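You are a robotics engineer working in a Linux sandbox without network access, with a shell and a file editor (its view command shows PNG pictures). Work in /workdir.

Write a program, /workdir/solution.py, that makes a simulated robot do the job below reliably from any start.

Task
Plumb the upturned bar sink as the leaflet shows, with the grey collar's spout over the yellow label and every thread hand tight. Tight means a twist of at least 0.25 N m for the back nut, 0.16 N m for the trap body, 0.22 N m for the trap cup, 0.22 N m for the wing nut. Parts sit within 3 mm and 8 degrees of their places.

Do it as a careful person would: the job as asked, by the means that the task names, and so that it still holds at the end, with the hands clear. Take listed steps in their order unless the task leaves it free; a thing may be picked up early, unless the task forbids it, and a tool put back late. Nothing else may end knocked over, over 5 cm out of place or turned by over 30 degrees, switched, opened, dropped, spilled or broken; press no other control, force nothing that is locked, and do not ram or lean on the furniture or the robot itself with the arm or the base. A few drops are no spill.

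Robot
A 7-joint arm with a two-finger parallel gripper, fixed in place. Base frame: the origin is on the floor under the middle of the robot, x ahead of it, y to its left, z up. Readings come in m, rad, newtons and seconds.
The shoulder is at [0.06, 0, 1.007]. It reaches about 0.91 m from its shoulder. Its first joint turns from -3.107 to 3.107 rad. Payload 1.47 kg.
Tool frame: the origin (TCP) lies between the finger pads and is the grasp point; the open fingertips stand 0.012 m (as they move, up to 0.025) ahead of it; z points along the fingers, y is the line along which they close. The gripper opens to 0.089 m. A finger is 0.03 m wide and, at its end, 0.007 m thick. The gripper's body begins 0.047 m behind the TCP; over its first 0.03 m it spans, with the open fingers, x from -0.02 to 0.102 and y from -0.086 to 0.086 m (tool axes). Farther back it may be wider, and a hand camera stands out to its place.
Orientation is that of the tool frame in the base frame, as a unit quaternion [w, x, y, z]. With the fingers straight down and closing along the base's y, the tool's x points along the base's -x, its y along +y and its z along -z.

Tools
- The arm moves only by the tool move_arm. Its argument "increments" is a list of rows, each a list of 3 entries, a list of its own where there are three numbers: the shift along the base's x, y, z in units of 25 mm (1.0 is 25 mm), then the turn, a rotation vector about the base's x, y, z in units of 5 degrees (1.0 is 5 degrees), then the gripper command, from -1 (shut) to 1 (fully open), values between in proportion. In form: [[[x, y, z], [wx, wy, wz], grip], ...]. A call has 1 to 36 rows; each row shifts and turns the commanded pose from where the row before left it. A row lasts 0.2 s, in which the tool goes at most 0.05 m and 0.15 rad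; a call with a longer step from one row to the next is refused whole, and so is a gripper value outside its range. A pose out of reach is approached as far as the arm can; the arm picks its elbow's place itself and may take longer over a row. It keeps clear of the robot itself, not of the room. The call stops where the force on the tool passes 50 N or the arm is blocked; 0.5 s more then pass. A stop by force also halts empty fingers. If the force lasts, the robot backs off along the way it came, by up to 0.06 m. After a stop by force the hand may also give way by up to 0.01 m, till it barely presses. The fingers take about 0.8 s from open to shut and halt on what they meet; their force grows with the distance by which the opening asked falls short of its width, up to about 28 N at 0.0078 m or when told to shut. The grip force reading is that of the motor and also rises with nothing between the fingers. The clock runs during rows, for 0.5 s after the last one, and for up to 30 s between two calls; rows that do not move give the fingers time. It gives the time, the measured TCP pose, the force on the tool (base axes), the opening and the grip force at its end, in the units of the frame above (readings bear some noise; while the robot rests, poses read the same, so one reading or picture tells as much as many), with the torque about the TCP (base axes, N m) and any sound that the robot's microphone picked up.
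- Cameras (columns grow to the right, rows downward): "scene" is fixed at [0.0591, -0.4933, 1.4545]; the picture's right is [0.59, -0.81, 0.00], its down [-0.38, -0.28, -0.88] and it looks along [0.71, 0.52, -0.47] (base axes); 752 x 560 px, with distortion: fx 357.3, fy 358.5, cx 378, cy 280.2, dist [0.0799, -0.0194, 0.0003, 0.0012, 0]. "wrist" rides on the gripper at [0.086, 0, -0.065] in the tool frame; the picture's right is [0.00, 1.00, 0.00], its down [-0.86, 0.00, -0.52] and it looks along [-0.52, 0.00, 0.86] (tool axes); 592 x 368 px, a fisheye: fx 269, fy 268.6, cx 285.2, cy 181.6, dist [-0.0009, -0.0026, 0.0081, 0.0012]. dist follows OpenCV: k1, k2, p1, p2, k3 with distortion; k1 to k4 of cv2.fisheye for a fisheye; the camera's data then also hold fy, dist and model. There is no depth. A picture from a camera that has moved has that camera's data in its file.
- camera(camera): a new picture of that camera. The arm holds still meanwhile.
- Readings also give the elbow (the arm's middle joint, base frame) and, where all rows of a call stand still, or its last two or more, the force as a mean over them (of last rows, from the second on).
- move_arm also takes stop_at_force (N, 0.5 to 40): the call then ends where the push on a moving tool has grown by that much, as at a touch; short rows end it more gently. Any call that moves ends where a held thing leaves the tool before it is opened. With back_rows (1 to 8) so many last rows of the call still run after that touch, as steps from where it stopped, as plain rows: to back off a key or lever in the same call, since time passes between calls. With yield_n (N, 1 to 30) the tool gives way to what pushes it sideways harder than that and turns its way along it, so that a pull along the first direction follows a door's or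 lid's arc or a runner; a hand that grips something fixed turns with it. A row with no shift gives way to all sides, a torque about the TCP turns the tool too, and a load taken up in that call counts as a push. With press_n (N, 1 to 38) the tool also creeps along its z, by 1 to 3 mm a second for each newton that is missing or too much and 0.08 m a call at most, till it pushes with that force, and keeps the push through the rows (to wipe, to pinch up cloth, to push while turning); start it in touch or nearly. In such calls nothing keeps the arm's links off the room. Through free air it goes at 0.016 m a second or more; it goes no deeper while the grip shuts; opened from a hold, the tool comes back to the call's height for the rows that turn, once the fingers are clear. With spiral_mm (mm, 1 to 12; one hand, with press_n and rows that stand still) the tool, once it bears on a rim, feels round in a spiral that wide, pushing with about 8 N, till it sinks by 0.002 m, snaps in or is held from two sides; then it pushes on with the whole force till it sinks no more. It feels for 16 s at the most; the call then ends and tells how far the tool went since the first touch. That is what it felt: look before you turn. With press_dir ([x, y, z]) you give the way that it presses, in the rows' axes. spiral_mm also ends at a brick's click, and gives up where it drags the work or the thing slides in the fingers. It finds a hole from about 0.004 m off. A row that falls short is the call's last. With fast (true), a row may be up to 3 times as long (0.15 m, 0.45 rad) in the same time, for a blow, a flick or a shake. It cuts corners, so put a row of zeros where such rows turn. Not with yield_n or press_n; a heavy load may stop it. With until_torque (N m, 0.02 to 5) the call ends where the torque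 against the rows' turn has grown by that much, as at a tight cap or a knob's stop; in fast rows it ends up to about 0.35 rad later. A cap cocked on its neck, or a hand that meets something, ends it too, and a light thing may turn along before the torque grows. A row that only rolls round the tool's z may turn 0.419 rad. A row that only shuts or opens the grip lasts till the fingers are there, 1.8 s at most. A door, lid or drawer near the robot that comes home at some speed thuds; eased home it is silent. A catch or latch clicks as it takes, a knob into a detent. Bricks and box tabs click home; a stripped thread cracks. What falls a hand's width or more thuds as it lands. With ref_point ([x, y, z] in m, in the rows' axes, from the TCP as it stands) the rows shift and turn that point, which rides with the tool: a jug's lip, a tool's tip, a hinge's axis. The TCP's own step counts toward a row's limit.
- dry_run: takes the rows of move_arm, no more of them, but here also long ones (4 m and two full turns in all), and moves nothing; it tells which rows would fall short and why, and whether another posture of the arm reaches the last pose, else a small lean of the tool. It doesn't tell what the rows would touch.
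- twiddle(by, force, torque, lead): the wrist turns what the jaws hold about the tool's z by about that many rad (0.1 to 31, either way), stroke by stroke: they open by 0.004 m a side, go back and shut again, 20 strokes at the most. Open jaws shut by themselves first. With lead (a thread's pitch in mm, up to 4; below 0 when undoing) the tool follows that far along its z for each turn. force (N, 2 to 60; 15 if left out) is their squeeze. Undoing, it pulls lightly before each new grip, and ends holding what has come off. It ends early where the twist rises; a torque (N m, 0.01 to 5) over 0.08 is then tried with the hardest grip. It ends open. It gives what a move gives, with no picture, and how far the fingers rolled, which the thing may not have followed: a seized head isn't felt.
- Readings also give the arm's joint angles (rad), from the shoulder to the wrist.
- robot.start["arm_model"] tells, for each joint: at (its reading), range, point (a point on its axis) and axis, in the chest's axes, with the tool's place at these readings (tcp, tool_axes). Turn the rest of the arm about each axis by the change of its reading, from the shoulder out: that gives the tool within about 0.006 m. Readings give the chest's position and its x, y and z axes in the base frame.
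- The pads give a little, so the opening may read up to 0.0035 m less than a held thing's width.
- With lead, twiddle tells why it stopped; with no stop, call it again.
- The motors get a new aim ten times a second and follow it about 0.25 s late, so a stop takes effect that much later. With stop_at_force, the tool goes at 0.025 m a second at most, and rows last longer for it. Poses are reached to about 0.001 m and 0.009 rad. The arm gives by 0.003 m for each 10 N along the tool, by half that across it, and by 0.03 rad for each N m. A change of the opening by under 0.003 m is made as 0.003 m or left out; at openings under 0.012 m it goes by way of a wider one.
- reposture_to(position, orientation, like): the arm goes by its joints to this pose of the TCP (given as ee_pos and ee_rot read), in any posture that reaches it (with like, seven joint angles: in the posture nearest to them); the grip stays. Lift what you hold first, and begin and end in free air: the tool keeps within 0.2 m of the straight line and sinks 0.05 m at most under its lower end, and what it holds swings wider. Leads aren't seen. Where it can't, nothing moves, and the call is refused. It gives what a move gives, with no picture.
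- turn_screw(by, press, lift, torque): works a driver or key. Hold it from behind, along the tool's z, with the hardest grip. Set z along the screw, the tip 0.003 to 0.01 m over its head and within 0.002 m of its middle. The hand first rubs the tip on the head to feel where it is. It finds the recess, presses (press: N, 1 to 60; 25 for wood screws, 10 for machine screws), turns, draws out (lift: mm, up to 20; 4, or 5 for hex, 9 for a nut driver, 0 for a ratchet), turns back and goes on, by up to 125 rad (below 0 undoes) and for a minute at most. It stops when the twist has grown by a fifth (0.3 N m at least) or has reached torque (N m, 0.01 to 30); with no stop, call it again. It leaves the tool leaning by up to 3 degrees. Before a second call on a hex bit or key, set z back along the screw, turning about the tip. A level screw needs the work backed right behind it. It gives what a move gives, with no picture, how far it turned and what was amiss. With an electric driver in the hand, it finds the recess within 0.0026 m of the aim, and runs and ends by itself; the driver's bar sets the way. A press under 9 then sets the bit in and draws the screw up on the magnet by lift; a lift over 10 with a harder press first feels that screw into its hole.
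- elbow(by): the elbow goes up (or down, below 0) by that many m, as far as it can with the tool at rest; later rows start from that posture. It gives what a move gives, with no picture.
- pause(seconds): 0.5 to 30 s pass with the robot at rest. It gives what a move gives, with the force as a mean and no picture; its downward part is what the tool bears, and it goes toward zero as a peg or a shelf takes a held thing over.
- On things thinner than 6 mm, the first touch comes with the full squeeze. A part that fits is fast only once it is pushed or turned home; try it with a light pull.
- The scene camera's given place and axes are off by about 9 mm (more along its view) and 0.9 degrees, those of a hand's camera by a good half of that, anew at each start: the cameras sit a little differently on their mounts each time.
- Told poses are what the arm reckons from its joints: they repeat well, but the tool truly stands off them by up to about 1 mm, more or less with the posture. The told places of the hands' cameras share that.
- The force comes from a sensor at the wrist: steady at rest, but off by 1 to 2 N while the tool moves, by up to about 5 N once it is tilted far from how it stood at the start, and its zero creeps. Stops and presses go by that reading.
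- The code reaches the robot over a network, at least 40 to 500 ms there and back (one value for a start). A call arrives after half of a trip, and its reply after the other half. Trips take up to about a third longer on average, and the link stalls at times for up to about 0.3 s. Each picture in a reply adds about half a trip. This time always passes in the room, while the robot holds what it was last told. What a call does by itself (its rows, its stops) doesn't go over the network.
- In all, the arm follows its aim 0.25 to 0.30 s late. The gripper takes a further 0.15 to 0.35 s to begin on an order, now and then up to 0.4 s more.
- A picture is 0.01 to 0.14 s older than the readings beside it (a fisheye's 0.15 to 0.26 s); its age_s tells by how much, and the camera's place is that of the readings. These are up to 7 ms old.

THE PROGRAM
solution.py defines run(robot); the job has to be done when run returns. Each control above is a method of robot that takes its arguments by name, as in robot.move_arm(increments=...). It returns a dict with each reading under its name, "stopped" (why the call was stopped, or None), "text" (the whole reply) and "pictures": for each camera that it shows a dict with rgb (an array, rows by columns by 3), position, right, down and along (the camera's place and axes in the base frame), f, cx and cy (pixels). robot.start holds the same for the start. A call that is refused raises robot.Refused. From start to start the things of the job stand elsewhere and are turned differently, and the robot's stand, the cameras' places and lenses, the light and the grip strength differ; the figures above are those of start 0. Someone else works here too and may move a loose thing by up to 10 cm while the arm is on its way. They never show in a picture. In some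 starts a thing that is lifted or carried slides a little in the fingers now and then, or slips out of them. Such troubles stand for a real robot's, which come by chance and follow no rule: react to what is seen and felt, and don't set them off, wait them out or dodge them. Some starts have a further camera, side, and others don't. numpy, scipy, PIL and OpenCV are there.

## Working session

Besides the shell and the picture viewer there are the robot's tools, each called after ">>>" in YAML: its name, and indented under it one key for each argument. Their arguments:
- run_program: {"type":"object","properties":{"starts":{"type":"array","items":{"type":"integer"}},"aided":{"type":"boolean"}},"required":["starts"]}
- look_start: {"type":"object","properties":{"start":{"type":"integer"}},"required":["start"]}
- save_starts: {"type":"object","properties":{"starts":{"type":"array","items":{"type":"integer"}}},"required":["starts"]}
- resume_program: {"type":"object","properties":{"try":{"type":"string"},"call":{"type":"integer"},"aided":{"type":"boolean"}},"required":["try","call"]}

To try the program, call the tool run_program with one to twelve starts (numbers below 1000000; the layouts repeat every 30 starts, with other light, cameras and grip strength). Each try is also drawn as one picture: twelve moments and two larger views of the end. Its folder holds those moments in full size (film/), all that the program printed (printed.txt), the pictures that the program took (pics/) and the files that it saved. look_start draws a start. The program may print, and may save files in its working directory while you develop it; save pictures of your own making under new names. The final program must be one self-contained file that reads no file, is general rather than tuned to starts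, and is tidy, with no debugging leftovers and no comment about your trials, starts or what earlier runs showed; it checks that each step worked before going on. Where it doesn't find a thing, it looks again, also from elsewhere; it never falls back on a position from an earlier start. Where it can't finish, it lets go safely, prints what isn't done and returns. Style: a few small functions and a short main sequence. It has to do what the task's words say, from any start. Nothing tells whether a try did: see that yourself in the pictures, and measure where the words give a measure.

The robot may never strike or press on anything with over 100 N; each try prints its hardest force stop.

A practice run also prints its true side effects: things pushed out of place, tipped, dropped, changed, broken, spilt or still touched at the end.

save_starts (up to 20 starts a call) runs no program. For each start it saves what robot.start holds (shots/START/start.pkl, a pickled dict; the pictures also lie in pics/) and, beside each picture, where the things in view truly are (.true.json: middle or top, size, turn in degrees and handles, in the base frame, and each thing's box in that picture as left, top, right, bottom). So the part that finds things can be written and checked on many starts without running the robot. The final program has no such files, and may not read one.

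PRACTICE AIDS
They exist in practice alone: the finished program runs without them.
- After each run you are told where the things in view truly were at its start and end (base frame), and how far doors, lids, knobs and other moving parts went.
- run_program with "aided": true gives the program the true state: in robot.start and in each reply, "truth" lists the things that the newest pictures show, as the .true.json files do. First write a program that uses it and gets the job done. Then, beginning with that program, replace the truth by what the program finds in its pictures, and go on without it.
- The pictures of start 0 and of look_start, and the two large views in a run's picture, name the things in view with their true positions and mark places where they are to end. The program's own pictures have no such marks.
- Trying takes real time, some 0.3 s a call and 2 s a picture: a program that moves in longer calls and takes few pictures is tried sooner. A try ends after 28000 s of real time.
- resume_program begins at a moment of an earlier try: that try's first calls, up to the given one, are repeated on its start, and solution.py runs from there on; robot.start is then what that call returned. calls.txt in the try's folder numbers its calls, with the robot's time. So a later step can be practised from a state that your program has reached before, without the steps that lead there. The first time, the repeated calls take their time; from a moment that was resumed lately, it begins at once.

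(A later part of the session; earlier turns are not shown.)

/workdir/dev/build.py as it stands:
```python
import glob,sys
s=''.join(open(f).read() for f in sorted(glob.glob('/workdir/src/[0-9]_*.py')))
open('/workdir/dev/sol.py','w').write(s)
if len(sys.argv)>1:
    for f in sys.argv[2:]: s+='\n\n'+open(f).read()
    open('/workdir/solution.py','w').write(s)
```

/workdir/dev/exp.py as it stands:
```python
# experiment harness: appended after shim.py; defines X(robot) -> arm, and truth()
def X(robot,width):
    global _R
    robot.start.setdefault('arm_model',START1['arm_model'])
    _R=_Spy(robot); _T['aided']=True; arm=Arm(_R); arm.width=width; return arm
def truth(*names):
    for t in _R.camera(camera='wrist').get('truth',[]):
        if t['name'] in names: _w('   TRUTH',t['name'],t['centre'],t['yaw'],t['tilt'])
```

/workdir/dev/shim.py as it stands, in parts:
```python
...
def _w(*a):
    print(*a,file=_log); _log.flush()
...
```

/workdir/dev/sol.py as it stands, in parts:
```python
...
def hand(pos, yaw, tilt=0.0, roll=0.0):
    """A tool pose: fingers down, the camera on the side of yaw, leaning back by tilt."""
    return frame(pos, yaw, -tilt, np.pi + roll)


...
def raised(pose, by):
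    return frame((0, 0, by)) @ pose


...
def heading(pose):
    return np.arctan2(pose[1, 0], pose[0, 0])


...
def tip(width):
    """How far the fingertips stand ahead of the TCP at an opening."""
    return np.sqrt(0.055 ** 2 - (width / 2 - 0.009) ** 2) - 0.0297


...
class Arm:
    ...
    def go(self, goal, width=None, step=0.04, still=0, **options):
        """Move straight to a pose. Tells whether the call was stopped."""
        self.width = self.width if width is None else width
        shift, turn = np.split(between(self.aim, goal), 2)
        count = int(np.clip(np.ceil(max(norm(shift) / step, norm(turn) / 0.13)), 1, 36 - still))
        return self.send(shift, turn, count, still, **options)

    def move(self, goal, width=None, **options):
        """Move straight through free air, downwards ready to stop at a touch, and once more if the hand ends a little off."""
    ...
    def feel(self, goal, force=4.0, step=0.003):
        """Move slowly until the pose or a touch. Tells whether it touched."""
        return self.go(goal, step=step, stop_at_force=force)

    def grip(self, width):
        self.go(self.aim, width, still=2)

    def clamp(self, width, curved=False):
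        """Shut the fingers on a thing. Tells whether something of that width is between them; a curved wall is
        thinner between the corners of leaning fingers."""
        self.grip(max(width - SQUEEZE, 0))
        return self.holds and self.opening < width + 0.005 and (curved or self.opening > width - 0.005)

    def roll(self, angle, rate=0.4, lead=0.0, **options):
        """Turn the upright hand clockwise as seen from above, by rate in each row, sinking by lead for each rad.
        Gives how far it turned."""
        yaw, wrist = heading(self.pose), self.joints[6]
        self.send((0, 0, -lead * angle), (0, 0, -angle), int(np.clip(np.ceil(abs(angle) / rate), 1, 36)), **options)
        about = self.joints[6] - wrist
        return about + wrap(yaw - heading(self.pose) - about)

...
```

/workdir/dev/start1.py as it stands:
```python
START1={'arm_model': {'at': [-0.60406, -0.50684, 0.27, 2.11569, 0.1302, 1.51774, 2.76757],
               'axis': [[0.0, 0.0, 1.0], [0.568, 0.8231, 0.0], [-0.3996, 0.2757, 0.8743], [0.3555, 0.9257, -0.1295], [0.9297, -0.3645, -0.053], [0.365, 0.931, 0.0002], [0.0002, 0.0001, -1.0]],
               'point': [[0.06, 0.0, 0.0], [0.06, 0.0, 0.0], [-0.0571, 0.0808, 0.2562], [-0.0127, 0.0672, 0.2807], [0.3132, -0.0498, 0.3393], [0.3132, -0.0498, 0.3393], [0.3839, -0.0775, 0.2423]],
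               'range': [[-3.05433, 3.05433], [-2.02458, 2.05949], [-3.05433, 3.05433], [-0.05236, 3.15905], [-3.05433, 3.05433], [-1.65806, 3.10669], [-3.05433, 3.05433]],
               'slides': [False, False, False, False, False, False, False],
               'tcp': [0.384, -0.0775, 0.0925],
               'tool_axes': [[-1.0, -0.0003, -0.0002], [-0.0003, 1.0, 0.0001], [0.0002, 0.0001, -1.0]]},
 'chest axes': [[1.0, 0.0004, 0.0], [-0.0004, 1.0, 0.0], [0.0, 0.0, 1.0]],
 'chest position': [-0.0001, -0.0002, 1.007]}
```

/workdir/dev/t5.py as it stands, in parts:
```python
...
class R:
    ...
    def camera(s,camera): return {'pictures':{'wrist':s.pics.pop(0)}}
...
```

```bash
cd /workdir; grep CYCLE runs/056_start321/log.txt; grep -n "o0.00\|o0.01[0-4]" runs/056_start321/log.txt | head -8 | cut -c1-160
```

```text
CYCLE 0 lead 0 o 0.018 steps 24 pop 0 hand -0.07 wings 0.31 T 0.37 [0.621, 0.106, 0.818] 5.0
CYCLE 1 lead 0.3 o 0.0177 steps 14 pop 0 hand -0.12 wings 0.26 T 0.34 [0.62, 0.106, 0.818] 5.0
CYCLE 2 lead 0.5 o 0.0177 steps 12 pop 0 hand -0.1 wings 0.26 T 0.34 [0.62, 0.105, 0.818] 5.0
CYCLE 3 lead 0 o 0.018 steps 23 pop 0 hand -0.11 wings 0.24 T 0.37 [0.62, 0.106, 0.818] 5.0
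CYCLE 4 lead 0.3 o 0.0177 steps 14 pop 0 hand -0.08 wings 0.28 T 0.33 [0.619, 0.106, 0.818] 4.0
CYCLE 5 lead 0.5 o 0.0177 steps 23 pop 0 hand -0.57 wings -0.19 T 0.46 [0.619, 0.106, 0.818] 4.0
CYCLE 6 lead 0 o 0.018 steps 24 pop 0 hand -0.12 wings 0.24 T 0.36 [0.619, 0.107, 0.818] 5.0
CYCLE 7 lead 0.3 o 0.0177 steps 14 pop 0 hand -0.13 wings 0.23 T 0.36 [0.619, 0.106, 0.818] 4.0
CYCLE 8 lead 0.5 o 0.0177 steps 10 pop 0 hand -0.08 wings 0.28 T 0.34 [0.619, 0.107, 0.818] 4.0
CYCLE 9 lead 0 o 0.018 steps 23 pop 0 hand -0.09 wings 0.26 T 0.36 [0.614, 0.107, 0.818] 3.0
CYCLE 10 lead 0.3 o 0.0177 steps 39 pop 0 hand -0.88 wings 0.33 T 0.23 [0.605, 0.114, 0.831] 3.0
```

```bash
cd /workdir; awk '/CYCLE 4 /{on=1} /CYCLE 5 /{print; exit} on' runs/056_start321/log.txt | cut -c1-130 | tail -32;  awk '/CYCLE 8 /{on=1} /CYCLE 9 /{print; exit} on' runs/056_start321/log.txt | cut -c1-130 | head -20
```

```text
262 785.4  mov [0.7318, 0.1163, 0.8093] y0.95 t0 j-0.73 F[0.0, 0.1, -0.6] T-0.02 o0.0248 g0.1 
263 786.9  mov [0.7315, 0.1168, 0.8088] y0.46 t0 j-0.28 F[0.0, 0.1, 0.0] T-0.02 o0.0248 g0.0 
264 789.1 feel mov [0.7309, 0.1161, 0.7863] y0.47 t0 j-0.28 F[0.1, 0.2, -0.5] T-0.01 o0.0248 g0.0 
265 790.8 grip mov [0.7319, 0.116, 0.7867] y0.47 t0 j-0.28 F[0.8, 0.2, 0.1] T0.01 o0.0177 g24.0 
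266 793.2 roll mov [0.7317, 0.115, 0.7874] y0.10 t0 j0.05 F[-0.2, -0.8, 0.5] T-0.16 o0.0177 g24.8 STOP stopped in row 7: the torqu
267 794.5 roll mov [0.7317, 0.1149, 0.7874] y0.08 t0 j0.07 F[0.6, -0.4, -0.2] T0.09 o0.0172 g24.8 
268 795.8 roll mov [0.7317, 0.1148, 0.7874] y0.06 t0 j0.09 F[-0.2, -0.6, -0.4] T0.13 o0.0177 g24.5 
269 797.0 roll mov [0.7318, 0.1147, 0.7874] y0.03 t0 j0.12 F[0.4, 0.1, -0.5] T0.17 o0.0177 g24.7 
270 798.3 roll mov [0.7318, 0.1146, 0.7874] y-0.01 t0 j0.15 F[0.5, -0.4, -0.5] T0.19 o0.0177 g24.6 
271 799.5 roll mov [0.732, 0.1146, 0.7874] y-0.03 t0 j0.18 F[-1.2, -1.6, -0.1] T0.17 o0.0177 g24.6 
272 800.8 roll mov [0.7322, 0.1143, 0.7875] y-0.06 t1 j0.20 F[1.1, -1.0, 0.2] T0.16 o0.018 g25.3 
273 802.1 roll mov [0.7325, 0.1142, 0.7874] y-0.10 t0 j0.23 F[-0.4, -2.5, -0.2] T0.16 o0.018 g25.5 
274 803.3 roll mov [0.7325, 0.1142, 0.7874] y-0.13 t0 j0.26 F[0.8, -2.4, -0.3] T0.14 o0.018 g25.1 
275 804.6 roll mov [0.7326, 0.1141, 0.7874] y-0.16 t0 j0.29 F[0.8, -2.7, -0.6] T0.13 o0.018 g25.2 
276 805.9 roll mov [0.7325, 0.114, 0.7875] y-0.18 t0 j0.31 F[-0.1, -2.7, -0.5] T0.12 o0.018 g25.3 
277 807.1 roll mov [0.7323, 0.1139, 0.7875] y-0.21 t0 j0.34 F[0.3, -3.0, -0.5] T0.11 o0.018 g25.1 
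278 808.4 roll mov [0.7322, 0.1138, 0.7875] y-0.25 t1 j0.38 F[-0.1, -2.7, -0.3] T0.07 o0.018 g25.0 
279 809.7 roll mov [0.7323, 0.1135, 0.7876] y-0.27 t0 j0.40 F[0.6, -2.6, -0.8] T0.06 o0.018 g25.2 
280 810.9 roll mov [0.7321, 0.1135, 0.7876] y-0.31 t0 j0.43 F[0.9, -2.5, -0.5] T0.07 o0.018 g24.9 
281 812.2 roll mov [0.732, 0.1134, 0.7875] y-0.34 t0 j0.46 F[-2.5, -3.5, 0.2] T-0.03 o0.0177 g24.9 
282 813.5 roll mov [0.7322, 0.1133, 0.7875] y-0.37 t0 j0.48 F[-1.7, -3.5, 0.7] T0.05 o0.0177 g25.0 
283 814.8 roll mov [0.7321, 0.1132, 0.7875] y-0.39 t1 j0.51 F[-0.3, -4.1, 0.4] T0.1 o0.0177 g24.7 
284 816.0 roll mov [0.732, 0.113, 0.7876] y-0.43 t0 j0.54 F[-0.2, -4.0, -0.1] T0.09 o0.0177 g24.8 
285 817.3 roll mov [0.7319, 0.1131, 0.7876] y-0.45 t1 j0.56 F[-1.0, -3.9, 0.0] T0.13 o0.0172 g24.9 
286 818.5 roll mov [0.7321, 0.113, 0.7873] y-0.48 t0 j0.59 F[-1.3, -4.1, 0.1] T0.13 o0.0177 g24.4 
287 819.8 roll mov [0.732, 0.1128, 0.7874] y-0.52 t0 j0.62 F[-0.1, -3.9, 0.1] T0.19 o0.0177 g24.7 
288 821.1 roll mov [0.7318, 0.113, 0.7874] y-0.54 t1 j0.65 F[-1.5, -4.0, 0.5] T0.3 o0.0177 g25.2 
289 822.3 roll mov [0.7316, 0.113, 0.7874] y-0.57 t0 j0.67 F[-0.7, -3.6, 1.2] T0.45 o0.0184 g26.2 
290 824.8 grip mov [0.7317, 0.113, 0.7874] y-0.57 t1 j0.67 F[0.0, -0.2, -0.1] T-0.01 o0.0248 g0.0 
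291 826.5  mov [0.732, 0.115, 0.8167] y-0.58 t0 j0.68 F[0.0, 0.0, -0.3] T-0.01 o0.0248 g0.1 
292 tw camera
CYCLE 5 lead 0.5 o 0.0177 steps 23 pop 0 hand -0.57 wings -0.19 T 0.46 [0.619, 0.106, 0.818] 4.0
CYCLE 8 lead 0.5 o 0.0177 steps 10 pop 0 hand -0.08 wings 0.28 T 0.34 [0.619, 0.107, 0.818] 4.0
433 1023.4 grip mov [0.7314, 0.1152, 0.8169] y-0.09 t0 j0.24 F[0.0, 0.5, -0.1] T-0.01 o0.0248 g0.0 
434 1024.4  mov [0.7319, 0.117, 0.809] y-0.09 t0 j0.25 F[0.0, 0.2, -0.2] T-0.01 o0.0248 g0.2 
435 1025.2  mov [0.7319, 0.1169, 0.8087] y-0.02 t0 j0.18 F[-0.2, -0.1, -0.1] T-0.01 o0.0248 g0.1 
436 1027.5 feel mov [0.7316, 0.1161, 0.7869] y-0.02 t0 j0.18 F[0.1, 0.1, -0.2] T-0.01 o0.0248 g0.0 
437 1029.2 grip mov [0.7318, 0.1146, 0.7867] y-0.02 t1 j0.18 F[0.0, -2.7, 0.1] T0.03 o0.0177 g26.0 
438 1031.6 roll mov [0.7314, 0.1174, 0.7876] y0.81 t0 j-0.58 F[-0.3, 1.6, 1.2] T-0.02 o0.0177 g25.9 
439 1033.3 grip mov [0.7314, 0.1163, 0.7865] y0.81 t0 j-0.58 F[0.2, 0.1, 0.1] T-0.02 o0.0248 g0.0 
440 1034.2  mov [0.7307, 0.1158, 0.8146] y0.81 t0 j-0.58 F[-0.2, 0.3, -0.8] T-0.01 o0.0248 g0.1 
441 tw camera
442 1035.6 grip mov [0.7317, 0.1165, 0.8162] y0.81 t0 j-0.58 F[-0.3, -0.2, -0.1] T-0.01 o0.0248 g0.1 
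443 1036.6  mov [0.731, 0.1169, 0.808] y0.81 t0 j-0.58 F[-0.7, -0.1, -0.2] T-0.01 o0.0248 g0.2 
444 1037.8  mov [0.731, 0.117, 0.809] y1.09 t0 j-0.84 F[0.1, -0.1, -0.3] T-0.01 o0.0248 g0.1 
445 1040.1 feel mov [0.7315, 0.1165, 0.7866] y1.09 t0 j-0.84 F[-0.1, 0.2, -0.2] T-0.01 o0.0248 g0.1 
446 1041.8 grip mov [0.7299, 0.1175, 0.7865] y1.09 t0 j-0.84 F[-3.2, 0.5, 0.9] T-0.01 o0.018 g26.5 
447 1044.7 roll mov [0.7315, 0.116, 0.7863] y0.58 t0 j-0.38 F[-0.6, 0.0, -0.1] T-0.07 o0.018 g26.7 STOP stopped in row 9: the torq
448 1045.9 roll mov [0.7316, 0.1159, 0.7863] y0.55 t0 j-0.35 F[0.3, -0.2, -0.1] T0.05 o0.018 g26.7 
449 1047.2 roll mov [0.7317, 0.116, 0.7866] y0.53 t0 j-0.33 F[0.7, 0.4, 0.3] T0.02 o0.0177 g26.0 
450 1048.4 roll mov [0.7322, 0.1145, 0.7867] y0.49 t0 j-0.29 F[0.0, -1.5, 0.3] T0.0 o0.0177 g26.5 
451 1049.7 roll mov [0.7322, 0.1144, 0.7868] y0.47 t0 j-0.27 F[1.6, -2.9, -0.3] T0.05 o0.0177 g25.2 
```

```bash
cd /workdir; cat > dev/x1.py <<'E'
def tw():
    t={t['name']:t for t in _R.camera(camera='wrist').get('truth',[])}
    return t
def run(robot):
    arm=X(robot,0.025); stud=np.array([0.7312,0.1165]); foot=0.757
    def take(yaw,tips):
        arm.move(hand(np.r_[stud,0.809],yaw))
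        arm.feel(hand(np.r_[stud,foot+tips+tip(0.018)],yaw)); z=arm.twist
        arm.clamp(0.018); return z
    def off():
        arm.grip(0.025); arm.aim=arm.pose; arm.go(raised(arm.aim,0.025))
        t=tw(); w=np.radians(t['wing nut']['yaw']); stud[:]=np.array(t['wing nut']['centre'][:2])-(0.0005,0)
        return t,(w+0.5)%np.pi-0.5
    t,wings=off()
    for k in range(70):
        tips=(0.004,0.002)[k%2]
        zero=take(wings-0.3,tips); pop=0; o0=arm.opening; Ts=[]
        arm.roll(1.3,0.065,until_torque=0.08)
        for i in range(40):
            if arm.opening<0.014: pop=1; break
            Ts.append(int(round(100*(arm.twist-zero))))
            if arm.twist-zero>0.32: break
            arm.roll(0.03,still=2)
        h=heading(arm.pose); T=arm.twist-zero
        t,w=off(); sy=np.radians(t['bar sink']['yaw'])
        _w('CYCLE',k,tips,'pop',pop,'hand',round(h-sy,2),'wings',round(w-sy,2),t['bar sink']['centre'],*Ts)
        take(w,0.004); arm.roll(-(0.85+sy-w),0.1)
        t,wings=off()
        if wings-sy<0.8:
            take(wings-0.3,0.004); arm.roll(-(1.0+sy-wings),0.1); t,wings=off()
E
python3 dev/build.py x dev/shim.py dev/start1.py dev/exp.py dev/x1.py
```

```text
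(no output)
```

>>> resume_program:
  try: "055_start321"
  call: 260
  aided: true

```text
start 321: the program ran to its end; ended at 4256 s after 2628 calls; force stops 3, the hardest at 50 N; side effects: none; picture: runs/057_start321/film.png
truly, at the start (base frame, m): bar sink middle [0.623, 0.105, 0.818], turned 6.0 degrees; black gasket middle [0.513, 0.384, 0.758], turned -93.0 degrees; overflow collar middle [0.723, 0.516, 0.749], turned 148.0 degrees; black gasket middle [0.509, 0.308, 0.758], turned -93.0 degrees; dip tube middle [0.841, -0.117, 0.777], turned -134.0 degrees; red seal middle [0.589, 0.38, 0.758], turned -93.0 degrees; blue washer middle [0.585, 0.304, 0.758], turned -93.0 degrees; clamp disc middle [0.49, -0.174, 0.744], turned 163.0 degrees; back nut middle [0.687, 0.385, 0.746], turned -69.0 degrees; trap body middle [0.594, -0.142, 0.765], turned -100.0 degrees; trap cup middle [0.627, -0.315, 0.768], turned 64.0 degrees; wing nut middle [0.686, -0.076, 0.75], turned 173.0 degrees
truly, at the end (base frame, m): bar sink middle [0.662, 0.034, 0.818], turned 39.0 degrees; black gasket middle [0.513, 0.384, 0.758], turned -93.0 degrees; overflow collar middle [0.723, 0.516, 0.749], turned 148.0 degrees; black gasket middle [0.509, 0.308, 0.758], turned -93.0 degrees; dip tube middle [0.841, -0.117, 0.777], turned -134.0 degrees; red seal middle [0.589, 0.38, 0.758], turned -93.0 degrees; clamp disc middle [0.748, 0.104, 0.752], turned 144.0 degrees; back nut middle [0.687, 0.385, 0.746], turned -69.0 degrees; trap body middle [0.586, -0.161, 0.765], turned -114.0 degrees; trap cup middle [0.627, -0.315, 0.768], turned 64.0 degrees; wing nut middle [0.748, 0.103, 0.767], turned -84.0 degrees; waste leaflet middle [0.951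, 0.189, 0.873], turned -78.0 degrees; seal rest middle [0.549, 0.344, 0.748], turned -93.0 degrees
```

```bash
cd /workdir; grep CYCLE runs/057_start321/log.txt | cut -c7-170;  grep -n "o0.00\|o0.01[0-4]" runs/057_start321/log.txt | head -8 | cut -c1-160
```

```text
0 0.004 pop 0 hand -0.23 wings 0.17 [0.623, 0.105, 0.818] 6 5 6 6 7 9 11 14 16 18 19 23 26 25 25 36
1 0.002 pop 0 hand -0.28 wings 0.14 [0.623, 0.105, 0.818] -4 6 6 5 14 10 16 14 16 10 16 19 22 31 26 25 26 36
2 0.004 pop 0 hand -0.23 wings 0.16 [0.62, 0.107, 0.818] -8 4 4 5 7 10 13 8 16 17 20 23 23 23 25 29 33
3 0.002 pop 0 hand -0.26 wings 0.16 [0.62, 0.107, 0.818] -6 7 7 1 14 12 12 19 15 20 15 23 24 23 27 29 41
4 0.004 pop 0 hand -0.22 wings 0.19 [0.62, 0.107, 0.818] -7 11 8 10 17 14 22 17 14 24 20 29 28 35
5 0.002 pop 0 hand -0.25 wings 0.17 [0.62, 0.107, 0.818] -3 8 9 9 14 10 14 12 15 21 11 20 21 29 26 27 34
6 0.004 pop 0 hand -0.25 wings 0.17 [0.621, 0.107, 0.818] -6 8 10 10 11 18 17 18 21 21 18 17 28 26 31 38
7 0.002 pop 0 hand -0.26 wings 0.16 [0.619, 0.106, 0.818] -7 5 7 4 8 8 3 13 13 13 14 21 23 24 30 25 37
8 0.004 pop 1 hand 0.06 wings 0.19 [0.625, 0.108, 0.818] -6 10 6 6 11 13
9 0.002 pop 0 hand -0.27 wings 0.14 [0.626, 0.109, 0.818] -1 5 5 6 5 8 9 13 15 15 18 16 20 24 27 27 25 32 34
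10 0.004 pop 0 hand -0.2 wings 0.16 [0.633, 0.112, 0.818] -3 5 5 5 5 11 12 16 18 17 18 25 26 32 32 35
11 0.002 pop 0 hand -0.22 wings 0.19 [0.633, 0.112, 0.818] -8 7 9 10 10 15 13 19 15 17 19 19 20 29 33
12 0.004 pop 0 hand -0.27 wings 0.14 [0.633, 0.112, 0.818] -4 5 11 11 16 15 17 17 14 15 14 24 28 24 24 31 39
13 0.002 pop 0 hand -0.23 wings 0.19 [0.633, 0.112, 0.818] -10 4 8 9 12 19 17 19 15 19 20 23 24 34
14 0.004 pop 0 hand -0.31 wings 0.12 [0.633, 0.112, 0.818] -1 6 9 6 13 18 14 13 15 18 17 15 21 28 25 30 32 40
15 0.002 pop 0 hand -0.26 wings 0.16 [0.633, 0.112, 0.818] -9 8 2 13 15 10 12 4 18 18 17 22 20 26 27 36
16 0.004 pop 0 hand -0.23 wings 0.19 [0.633, 0.112, 0.818] 4 8 9 9 10 16 18 18 14 16 14 24 26 25 25 34
17 0.002 pop 0 hand -0.26 wings 0.16 [0.633, 0.112, 0.818] -8 7 3 10 7 10 18 16 16 17 16 20 25 22 29 25 38
18 0.004 pop 0 hand -0.2 wings 0.21 [0.633, 0.112, 0.818] -7 8 7 7 10 19 21 16 14 19 22 24 28 33
19 0.002 pop 0 hand -0.29 wings 0.12 [0.633, 0.112, 0.818] -4 6 3 8 11 16 14 16 15 18 10 16 26 22 25 30 30 40
20 0.004 pop 0 hand -0.27 wings 0.16 [0.633, 0.112, 0.818] -8 6 4 8 4 5 13 10 17 19 21 22 23 26 27 32 39
21 0.002 pop 0 hand -0.21 wings 0.19 [0.634, 0.113, 0.818] -2 5 5 5 6 6 7 8 9 12 15 15 20 22 25 26 34
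22 0.004 pop 0 hand -0.26 wings 0.16 [0.634, 0.113, 0.818] -2 7 9 9 11 10 13 16 20 17 19 19 26 22 32 31 36
23 0.002 pop 0 hand -0.25 wings 0.17 [0.634, 0.113, 0.818] -6 7 9 9 9 12 10 17 18 12 16 23 24 24 32 33
24 0.004 pop 0 hand -0.29 wings 0.12 [0.634, 0.113, 0.818] -4 8 10 12 11 17 17 18 19 15 14 21 27 29 26 29 28 35
25 0.002 pop 0 hand -0.29 wings 0.12 [0.634, 0.113, 0.818] -7 3 7 16 13 13 16 19 16 23 22 28 26 28 32 39
26 0.004 pop 1 hand 0.24 wings 0.35 [0.634, 0.114, 0.818] 2 4
27 0.002 pop 0 hand -0.77 wings -0.42 [0.635, 0.114, 0.818] -1 3 4 4 5 4 4 4 6 8 9 10 -89 -54 -7 6 -2 5 9 11 12 16 18 18 15 16 14 12 9 6 10 0 7 4 -1 4 7 11 14 19
28 0.004 pop 0 hand -0.3 wings 0.12 [0.635, 0.114, 0.818] -6 8 9 11 8 10 16 18 16 17 14 16 18 22 28 30 29 32 34
29 0.002 pop 0 hand -0.27 wings 0.16 [0.635, 0.114, 0.818] 2 7 8 12 12 15 16 14 20 22 26 26 27 28 34
30 0.004 pop 0 hand -0.24 wings 0.17 [0.636, 0.115, 0.818] 1 8 6 8 7 10 15 19 15 16 15 17 24 23 26 30 37
31 0.002 pop 0 hand -0.31 wings 0.12 [0.636, 0.115, 0.818] -6 8 10 12 8 9 18 16 17 21 12 20 22 25 23 26 29 32 41
32 0.004 pop 0 hand -0.25 wings 0.16 [0.636, 0.115, 0.818] -5 8 10 7 14 11 7 17 19 20 20 21 23 27 29 31 38
33 0.002 pop 0 hand -0.26 wings 0.16 [0.636, 0.115, 0.818] -6 5 9 13 13 18 13 17 21 23 17 18 20 28 29 28 36
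34 0.004 pop 0 hand -0.26 wings 0.16 [0.636, 0.115, 0.818] -6 9 7 9 10 10 17 14 16 13 14 22 20 21 32 26 34
35 0.002 pop 0 hand -0.83 wings -0.4 [0.637, 0.108, 0.818] -9 2 -69 -24 -1 3 4 6 9 12 13 14 11 17 14 11 13 10 5 8 12 3 7 6 1 6 10 14 15 20 18 22 34
36 0.004 pop 0 hand -0.79 wings -0.37 [0.636, 0.108, 0.818] -6 9 -90 -63 -23 0 6 5 7 8 13 16 16 17 17 19 18 14 10 12 12 10 5 3 5 3 6 9 15 19 22 16 20 38
37 0.002 pop 0 hand -0.25 wings 0.17 [0.636, 0.108, 0.818] -3 8 9 8 10 17 15 16 23 14 16 19 24 26 25 28 39
38 0.004 pop 0 hand -0.22 wings 0.19 [0.636, 0.108, 0.818] -6 7 11 12 13 13 16 21 18 19 20 24 28 30 33
39 0.002 pop 0 hand -0.95 wings -0.54 [0.636, 0.108, 0.818] -5 9 6 9 -101 -96 -92 -74 -68 -55 -29 -5 5 4 9 8 12 14 18 20 21 18 15 9 11 14 8 6 1 3 -1 3 8 14 16 16 19
40 0.004 pop 0 hand -0.65 wings -0.23 [0.663, 0.048, 0.818] -9 17 18 22 44
41 0.002 pop 0 hand -0.24 wings 0.17 [0.663, 0.048, 0.818] -8 5 5 13 10 10 16 18 17 18 17 21 28 23 25 34
42 0.004 pop 0 hand -0.26 wings 0.16 [0.663, 0.047, 0.818] -4 4 4 5 5 5 5 8 7 5 11 15 10 14 14 23 21 23 28 24 29 37
43 0.002 pop 0 hand -0.25 wings 0.16 [0.663, 0.047, 0.818] -4 1 3 3 4 4 4 4 5 5 5 7 9 10 14 16 16 21 17 25 29 32 30 39
44 0.004 pop 0 hand -0.2 wings 0.21 [0.663, 0.047, 0.818] -7 3 8 5 13 11 12 18 18 18 15 22 26 29 33
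45 0.002 pop 0 hand -0.24 wings 0.17 [0.662, 0.045, 0.818] -5 9 10 12 13 15 14 13 18 16 21 26 25 25 24 35
46 0.004 pop 0 hand -0.27 wings 0.14 [0.662, 0.045, 0.818] -8 4 3 12 8 14 15 14 18 13 21 24 24 23 28 26 36
47 0.002 pop 0 hand -0.27 wings 0.16 [0.662, 0.045, 0.818] -5 7 7 11 11 18 14 14 17 19 16 18 28 31 31 28 33
48 0.004 pop 0 hand -0.3 wings 0.12 [0.662, 0.045, 0.818] -7 7 5 7 10 16 20 18 20 18 22 23 27 29 28 31 30 39
49 0.002 pop 0 hand -0.26 wings 0.16 [0.662, 0.045, 0.818] -8 4 5 10 12 14 14 16 13 16 16 17 23 25 29 29 40
50 0.004 pop 0 hand -0.54 wings -0.12 [0.662, 0.045, 0.818] -16 11 13 17 20 20 19 18 17 13 11 14 12 7 7 4 2 6 5 12 14 16 22 16 24 37
51 0.002 pop 0 hand -0.67 wings -0.24 [0.662, 0.045, 0.818] -21 4 4 5 9 14 16 19 23 15 13 12 11 12 10 7 11 7 3 3 7 6 12 15 16 21 16 26 46
52 0.004 pop 0 hand -0.73 wings -0.31 [0.665, 0.044, 0.818] -1 5 3 5 6 7 8 -22 2 6 5 10 13 14 16 18 16 15 15 13 12 3 8 12 10 0 7 1 4 11 13 15 16 19 28 40
53 0.002 pop 0 hand -0.3 wings 0.12 [0.665, 0.044, 0.818] -14 10 17 16 16 15 21 18 20 23 27 32 27 31 39
54 0.004 pop 0 hand -0.31 wings 0.1 [0.665, 0.044, 0.818] -4 7 11 7 13 18 18 15 18 14 18 27 24 29 28 32 33
55 0.002 pop 0 hand -0.27 wings 0.14 [0.665, 0.043, 0.818] -8 4 4 8 11 12 17 14 20 16 19 19 29 27 25 30 39
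56 0.004 pop 0 hand -0.25 wings 0.16 [0.665, 0.043, 0.818] -7 9 13 7 11 15 15 17 19 17 22 26 26 31 26 34
57 0.002 pop 0 hand -0.76 wings -0.31 [0.665, 0.041, 0.818] -6 -79 -31 -4 7 2 5 7 13 16 14 19 19 18 14 15 12 10 8 7 10 4 -4 2 7 10 12 14 19 15 20 30 61
58 0.004 pop 0 hand -0.51 wings -0.09 [0.664, 0.04, 0.818] -18 11 8 10 20 17 19 20 17 16 14 13 11 10 5 7 6 8 5 10 12 17 19 28 30 49
59 0.002 pop 0 hand -0.23 wings 0.17 [0.664, 0.041, 0.818] -4 5 7 6 8 13 20 17 19 16 22 16 19 31 28 33
60 0.004 pop 0 hand -0.25 wings 0.16 [0.664, 0.04, 0.818] -8 5 9 5 9 16 14 12 20 18 22 24 25 24 26 26 33
61 0.002 pop 0 hand -0.24 wings 0.17 [0.664, 0.041, 0.818] -7 8 5 10 9 14 18 9 23 12 16 20 22 28 27 32 36
62 0.004 pop 0 hand -0.27 wings 0.14 [0.664, 0.041, 0.818] -8 8 10 8 9 18 14 19 22 19 19 20 21 29 31 30 33
63 0.002 pop 0 hand -0.25 wings 0.16 [0.664, 0.04, 0.818] -7 8 8 9 8 14 15 16 16 19 19 24 23 27 26 28 33
64 0.004 pop 0 hand -0.22 wings 0.19 [0.664, 0.041, 0.818] -7 8 8 7 7 16 15 17 14 18 14 21 26 30 27 33
65 0.002 pop 0 hand -0.26 wings 0.16 [0.663, 0.034, 0.818] -5 8 7 7 7 9 14 18 21 16 20 15 21 23 23 28 38
66 0.004 pop 0 hand -0.25 wings 0.17 [0.663, 0.034, 0.818] -6 8 4 7 9 10 16 17 21 15 17 22 25 22 28 32 38
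67 0.002 pop 0 hand -0.28 wings 0.14 [0.663, 0.034, 0.818] -5 3 3 7 13 15 16 21 21 18 20 21 21 22 27 32 31 43
68 0.004 pop 0 hand -0.26 wings 0.16 [0.663, 0.034, 0.818] -5 9 10 9 12 15 16 14 13 20 19 22 22 24 31 27 33
69 0.002 pop 0 hand -0.28 wings 0.14 [0.662, 0.034, 0.818] -7 4 4 9 10 16 14 14 20 12 12 22 21 30 31 31 41
313:305 862.9 roll mov [0.7284, 0.1137, 0.7927] y0.13 t0 j0.02 F[-7.3, -2.9, 10.2] T0.13 o0.0104 g6.9 STOP stopped in row 2: the force on the tool passed its li
970:944 1808.2 roll mov [0.7447, 0.1175, 0.7925] y0.27 t0 j-0.08 F[-2.5, -1.0, 6.9] T0.09 o0.0077 g14.7 STOP stopped in row 3: the force on the tool passed its 
```

```bash
cd /workdir; cat > dev/x1.py <<'E'
def tw():
    t={t['name']:t for t in _R.camera(camera='wrist').get('truth',[])}
    return t
def run(robot):
    arm=X(robot,0.025); stud=np.array([0.7312,0.1165]); foot=0.757
    def take(yaw,tilt):
        arm.move(hand(np.r_[stud,0.809],yaw,tilt))
        arm.feel(hand(np.r_[stud,foot+0.004+tip(0.018)],yaw,tilt)); z=arm.twist
        arm.clamp(0.018); return z
    def off():
        arm.grip(0.025); arm.aim=arm.pose; arm.go(raised(arm.aim,0.025))
        t=tw(); w=np.radians(t['wing nut']['yaw']); stud[:]=np.array(t['wing nut']['centre'][:2])-(0.0005,0)
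        return t,(w+0.5)%np.pi-0.5
    t,wings=off()
    for k in range(14):
        tilt=-0.06 if k<9 else 0
        zero=take(wings-0.3,tilt); pop=0; Ts=[]
        for i in range(30):
            if arm.opening<0.014: pop=1; break
            Ts.append(int(round(100*(arm.twist-zero))))
            if abs(arm.twist-zero)>0.25: pop=2; break
            arm.roll(0.03*(1 if i<15 else -1),still=2)
        o=arm.opening
        t,wings=off(); sy=np.radians(t['bar sink']['yaw'])
        _w('CYCLE',k,tilt,'pop',pop,'o',o,'wings',round(wings-sy,2),t['bar sink']['centre'],*Ts)
        if wings-sy<0.7:
            take(wings,-0.06); arm.roll(-(0.85+sy-wings),0.1); t,wings=off()
        if wings-sy<0.9:
            take(wings-0.3,-0.06); arm.roll(-(1.03+sy-wings),0.1); t,wings=off()
E
python3 dev/build.py x dev/shim.py dev/start1.py dev/exp.py dev/x1.py
```

```text
(no output)
```

>>> resume_program:
  try: "055_start321"
  call: 260
  aided: true

```text
start 321: the program ran to its end; ended at 1121 s after 529 calls; force stops 0; side effects: none; picture: runs/058_start321/film.png
truly, at the start (base frame, m): bar sink middle [0.623, 0.105, 0.818], turned 6.0 degrees; black gasket middle [0.513, 0.384, 0.758], turned -93.0 degrees; overflow collar middle [0.723, 0.516, 0.749], turned 148.0 degrees; black gasket middle [0.509, 0.308, 0.758], turned -93.0 degrees; dip tube middle [0.841, -0.117, 0.777], turned -134.0 degrees; red seal middle [0.589, 0.38, 0.758], turned -93.0 degrees; blue washer middle [0.585, 0.304, 0.758], turned -93.0 degrees; clamp disc middle [0.49, -0.174, 0.744], turned 163.0 degrees; back nut middle [0.687, 0.385, 0.746], turned -69.0 degrees; trap body middle [0.594, -0.142, 0.765], turned -100.0 degrees; trap cup middle [0.627, -0.315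, 0.768], turned 64.0 degrees; wing nut middle [0.686, -0.076, 0.75], turned 173.0 degrees
truly, at the end (base frame, m): bar sink middle [0.623, 0.105, 0.818], turned 7.0 degrees; black gasket middle [0.513, 0.384, 0.758], turned -93.0 degrees; overflow collar middle [0.723, 0.516, 0.749], turned 148.0 degrees; black gasket middle [0.509, 0.308, 0.758], turned -93.0 degrees; dip tube middle [0.841, -0.117, 0.777], turned -134.0 degrees; red seal middle [0.589, 0.38, 0.758], turned -93.0 degrees; blue washer middle [0.732, 0.119, 0.746], turned -179.0 degrees; clamp disc middle [0.731, 0.118, 0.752], turned 168.0 degrees; back nut middle [0.687, 0.385, 0.746], turned -69.0 degrees; trap body middle [0.594, -0.142, 0.765], turned -100.0 degrees; trap cup middle [0.627, -0.315, 0.768], turned 64.0 degrees; wing nut middle [0.732, 0.118, 0.767], turned -114.0 degrees; waste leaflet middle [0.951, 0.189, 0.873], turned -78.0 degrees; seal rest middle [0.549, 0.344, 0.748], turned -93.0 degrees
```

```bash
cd /workdir; grep CYCLE runs/058_start321/log.txt | cut -c7-170
```

```text
0 -0.06 pop 0 o 0.0177 wings 1.06 [0.623, 0.105, 0.818] -1 3 3 3 2 2 3 3 2 2 3 4 3 4 4 4 -2 -3 -4 -2 -3 -1 -2 -1 -1 -3 -1 -1 -2 -2
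1 -0.06 pop 0 o 0.0177 wings 1.06 [0.623, 0.105, 0.818] 0 4 3 3 3 2 1 3 3 3 3 4 3 4 3 5 -4 -4 -3 -1 -3 -2 -3 -3 -3 -1 -1 -2 -4 -2
2 -0.06 pop 0 o 0.0177 wings 0.37 [0.623, 0.105, 0.818] 1 4 3 4 3 3 3 3 2 4 -16 13 15 19 17 16 -7 -1 -10 -9 -14 -16 -15 -18 -25 -23 -23 -19 -17 -15
3 -0.06 pop 0 o 0.0177 wings 1.03 [0.623, 0.105, 0.818] 1 3 4 3 3 3 4 3 4 4 5 4 5 6 5 7 -3 -3 -3 0 -1 -3 -3 -2 -2 -1 -1 -2 -2 -2
4 -0.06 pop 0 o 0.0177 wings 1.01 [0.623, 0.105, 0.818] 0 2 3 4 4 2 3 3 3 3 5 5 4 4 4 5 -4 -4 -2 -3 -3 -4 -2 -3 -3 -3 -1 -3 -1 -2
5 -0.06 pop 2 o 0.0177 wings 0.17 [0.623, 0.105, 0.818] 0 2 3 4 3 3 3 4 3 2 -11 16 17 16 17 14 -1 -5 -4 -10 -9 -14 -17 -19 -22 -28
6 -0.06 pop 0 o 0.0177 wings 1.01 [0.623, 0.105, 0.818] 0 4 4 4 3 2 1 3 4 4 4 4 4 3 4 5 -3 -4 -4 -2 -3 -3 -4 -3 -1 -1 -1 -2 -1 -3
7 -0.06 pop 0 o 0.0177 wings 1.01 [0.623, 0.105, 0.818] 1 3 3 2 3 3 3 3 3 4 4 3 3 4 5 6 -5 -4 -3 -3 -2 -4 -2 -2 -3 -1 -2 -2 -1 0
8 -0.06 pop 0 o 0.0177 wings 1.01 [0.623, 0.105, 0.818] -1 0 2 3 2 3 2 0 1 2 3 3 4 4 4 3 -5 -4 -4 -5 -4 -4 -5 -3 -3 -3 -4 -3 -3 -4
9 0 pop 0 o 0.0177 wings 1.01 [0.623, 0.105, 0.818] 1 3 2 2 2 2 3 3 3 4 4 3 4 5 5 6 -5 -5 -3 -2 -1 -2 -3 -2 -1 -3 -2 -1 -2 -2
10 0 pop 0 o 0.0177 wings 0.99 [0.623, 0.105, 0.818] -1 4 4 3 4 3 2 2 2 4 4 5 4 4 4 5 -3 -3 -3 -2 -3 -2 -1 -1 -3 -2 -2 -2 -2 -1
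11 0 pop 0 o 0.0177 wings 0.99 [0.623, 0.105, 0.818] 0 1 3 4 2 3 2 3 2 3 4 5 6 5 4 4 -3 -4 -3 -3 -3 -3 -4 -2 -3 -3 -1 -1 -1 -3
12 0 pop 0 o 0.0177 wings 0.99 [0.623, 0.105, 0.818] 0 2 3 3 3 2 3 2 2 3 3 4 4 5 4 4 -3 -4 -4 -3 -3 -3 -2 -4 -4 -1 -2 -3 -4 -3
13 0 pop 2 o 0.018 wings -0.21 [0.623, 0.105, 0.818] 2 2 2 3 2 3 3 3 4 4 3 4 4 4 4 -31
```

```bash
cd /workdir; grep -il "crack" runs/05[5678]*/log.txt; grep -h "sound" runs/05[678]*/log.txt | cut -c1-250 | head -5; grep -h "limit at" runs/057*/log.txt | cut -c1-200; grep "limit at" runs/0[345]*/log.txt | grep -v "^runs/057" | sed 's/ mov .*limit at/ /; s/(the read.*//' | cut -c1-120
```

```text
305 862.9 roll mov [0.7284, 0.1137, 0.7927] y0.13 t0 j0.02 F[-7.3, -2.9, 10.2] T0.13 o0.0104 g6.9 STOP stopped in row 2: the force on the tool passed its limit at 50 N (the readings are from after the
944 1808.2 roll mov [0.7447, 0.1175, 0.7925] y0.27 t0 j-0.08 F[-2.5, -1.0, 6.9] T0.09 o0.0077 g14.7 STOP stopped in row 3: the force on the tool passed its limit at 50 N (the readings are from after t
1953 3269.6 roll mov [0.7456, 0.1169, 0.787] y0.83 t1 j-0.60 F[0.9, 2.5, 0.7] T-0.21 o0.018 g26.3 STOP stopped in row 3: the force on the tool passed its limit at 50 N (the readings are from after the
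runs/034_start121/log.txt:317 475.1 lower>feel  50 N 
runs/036_start108/log.txt:84 106.8 travel rep [0.5487, 0.1584, 0.8666] y1.56 t1 j-1.23 F[0.3, -1.0, 0.2] T0.0 o0.022 g0.
runs/036_start108/log.txt:@@ X Trouble('a move was stopped (the force on the tool passed its limit at 158 N 
runs/049_start275/log.txt:89 149.9 pick_up>pick_up  122 N 
runs/049_start275/log.txt:@@ blue washer: the hand did not get through (stopped in row 1: the force on the tool passed i
runs/049_start278/log.txt:94 174.8 pick_up>pick_up>grip  50 N 
runs/052_start322/log.txt:234 446.3 tighten>stroke>roll  134 N 
```

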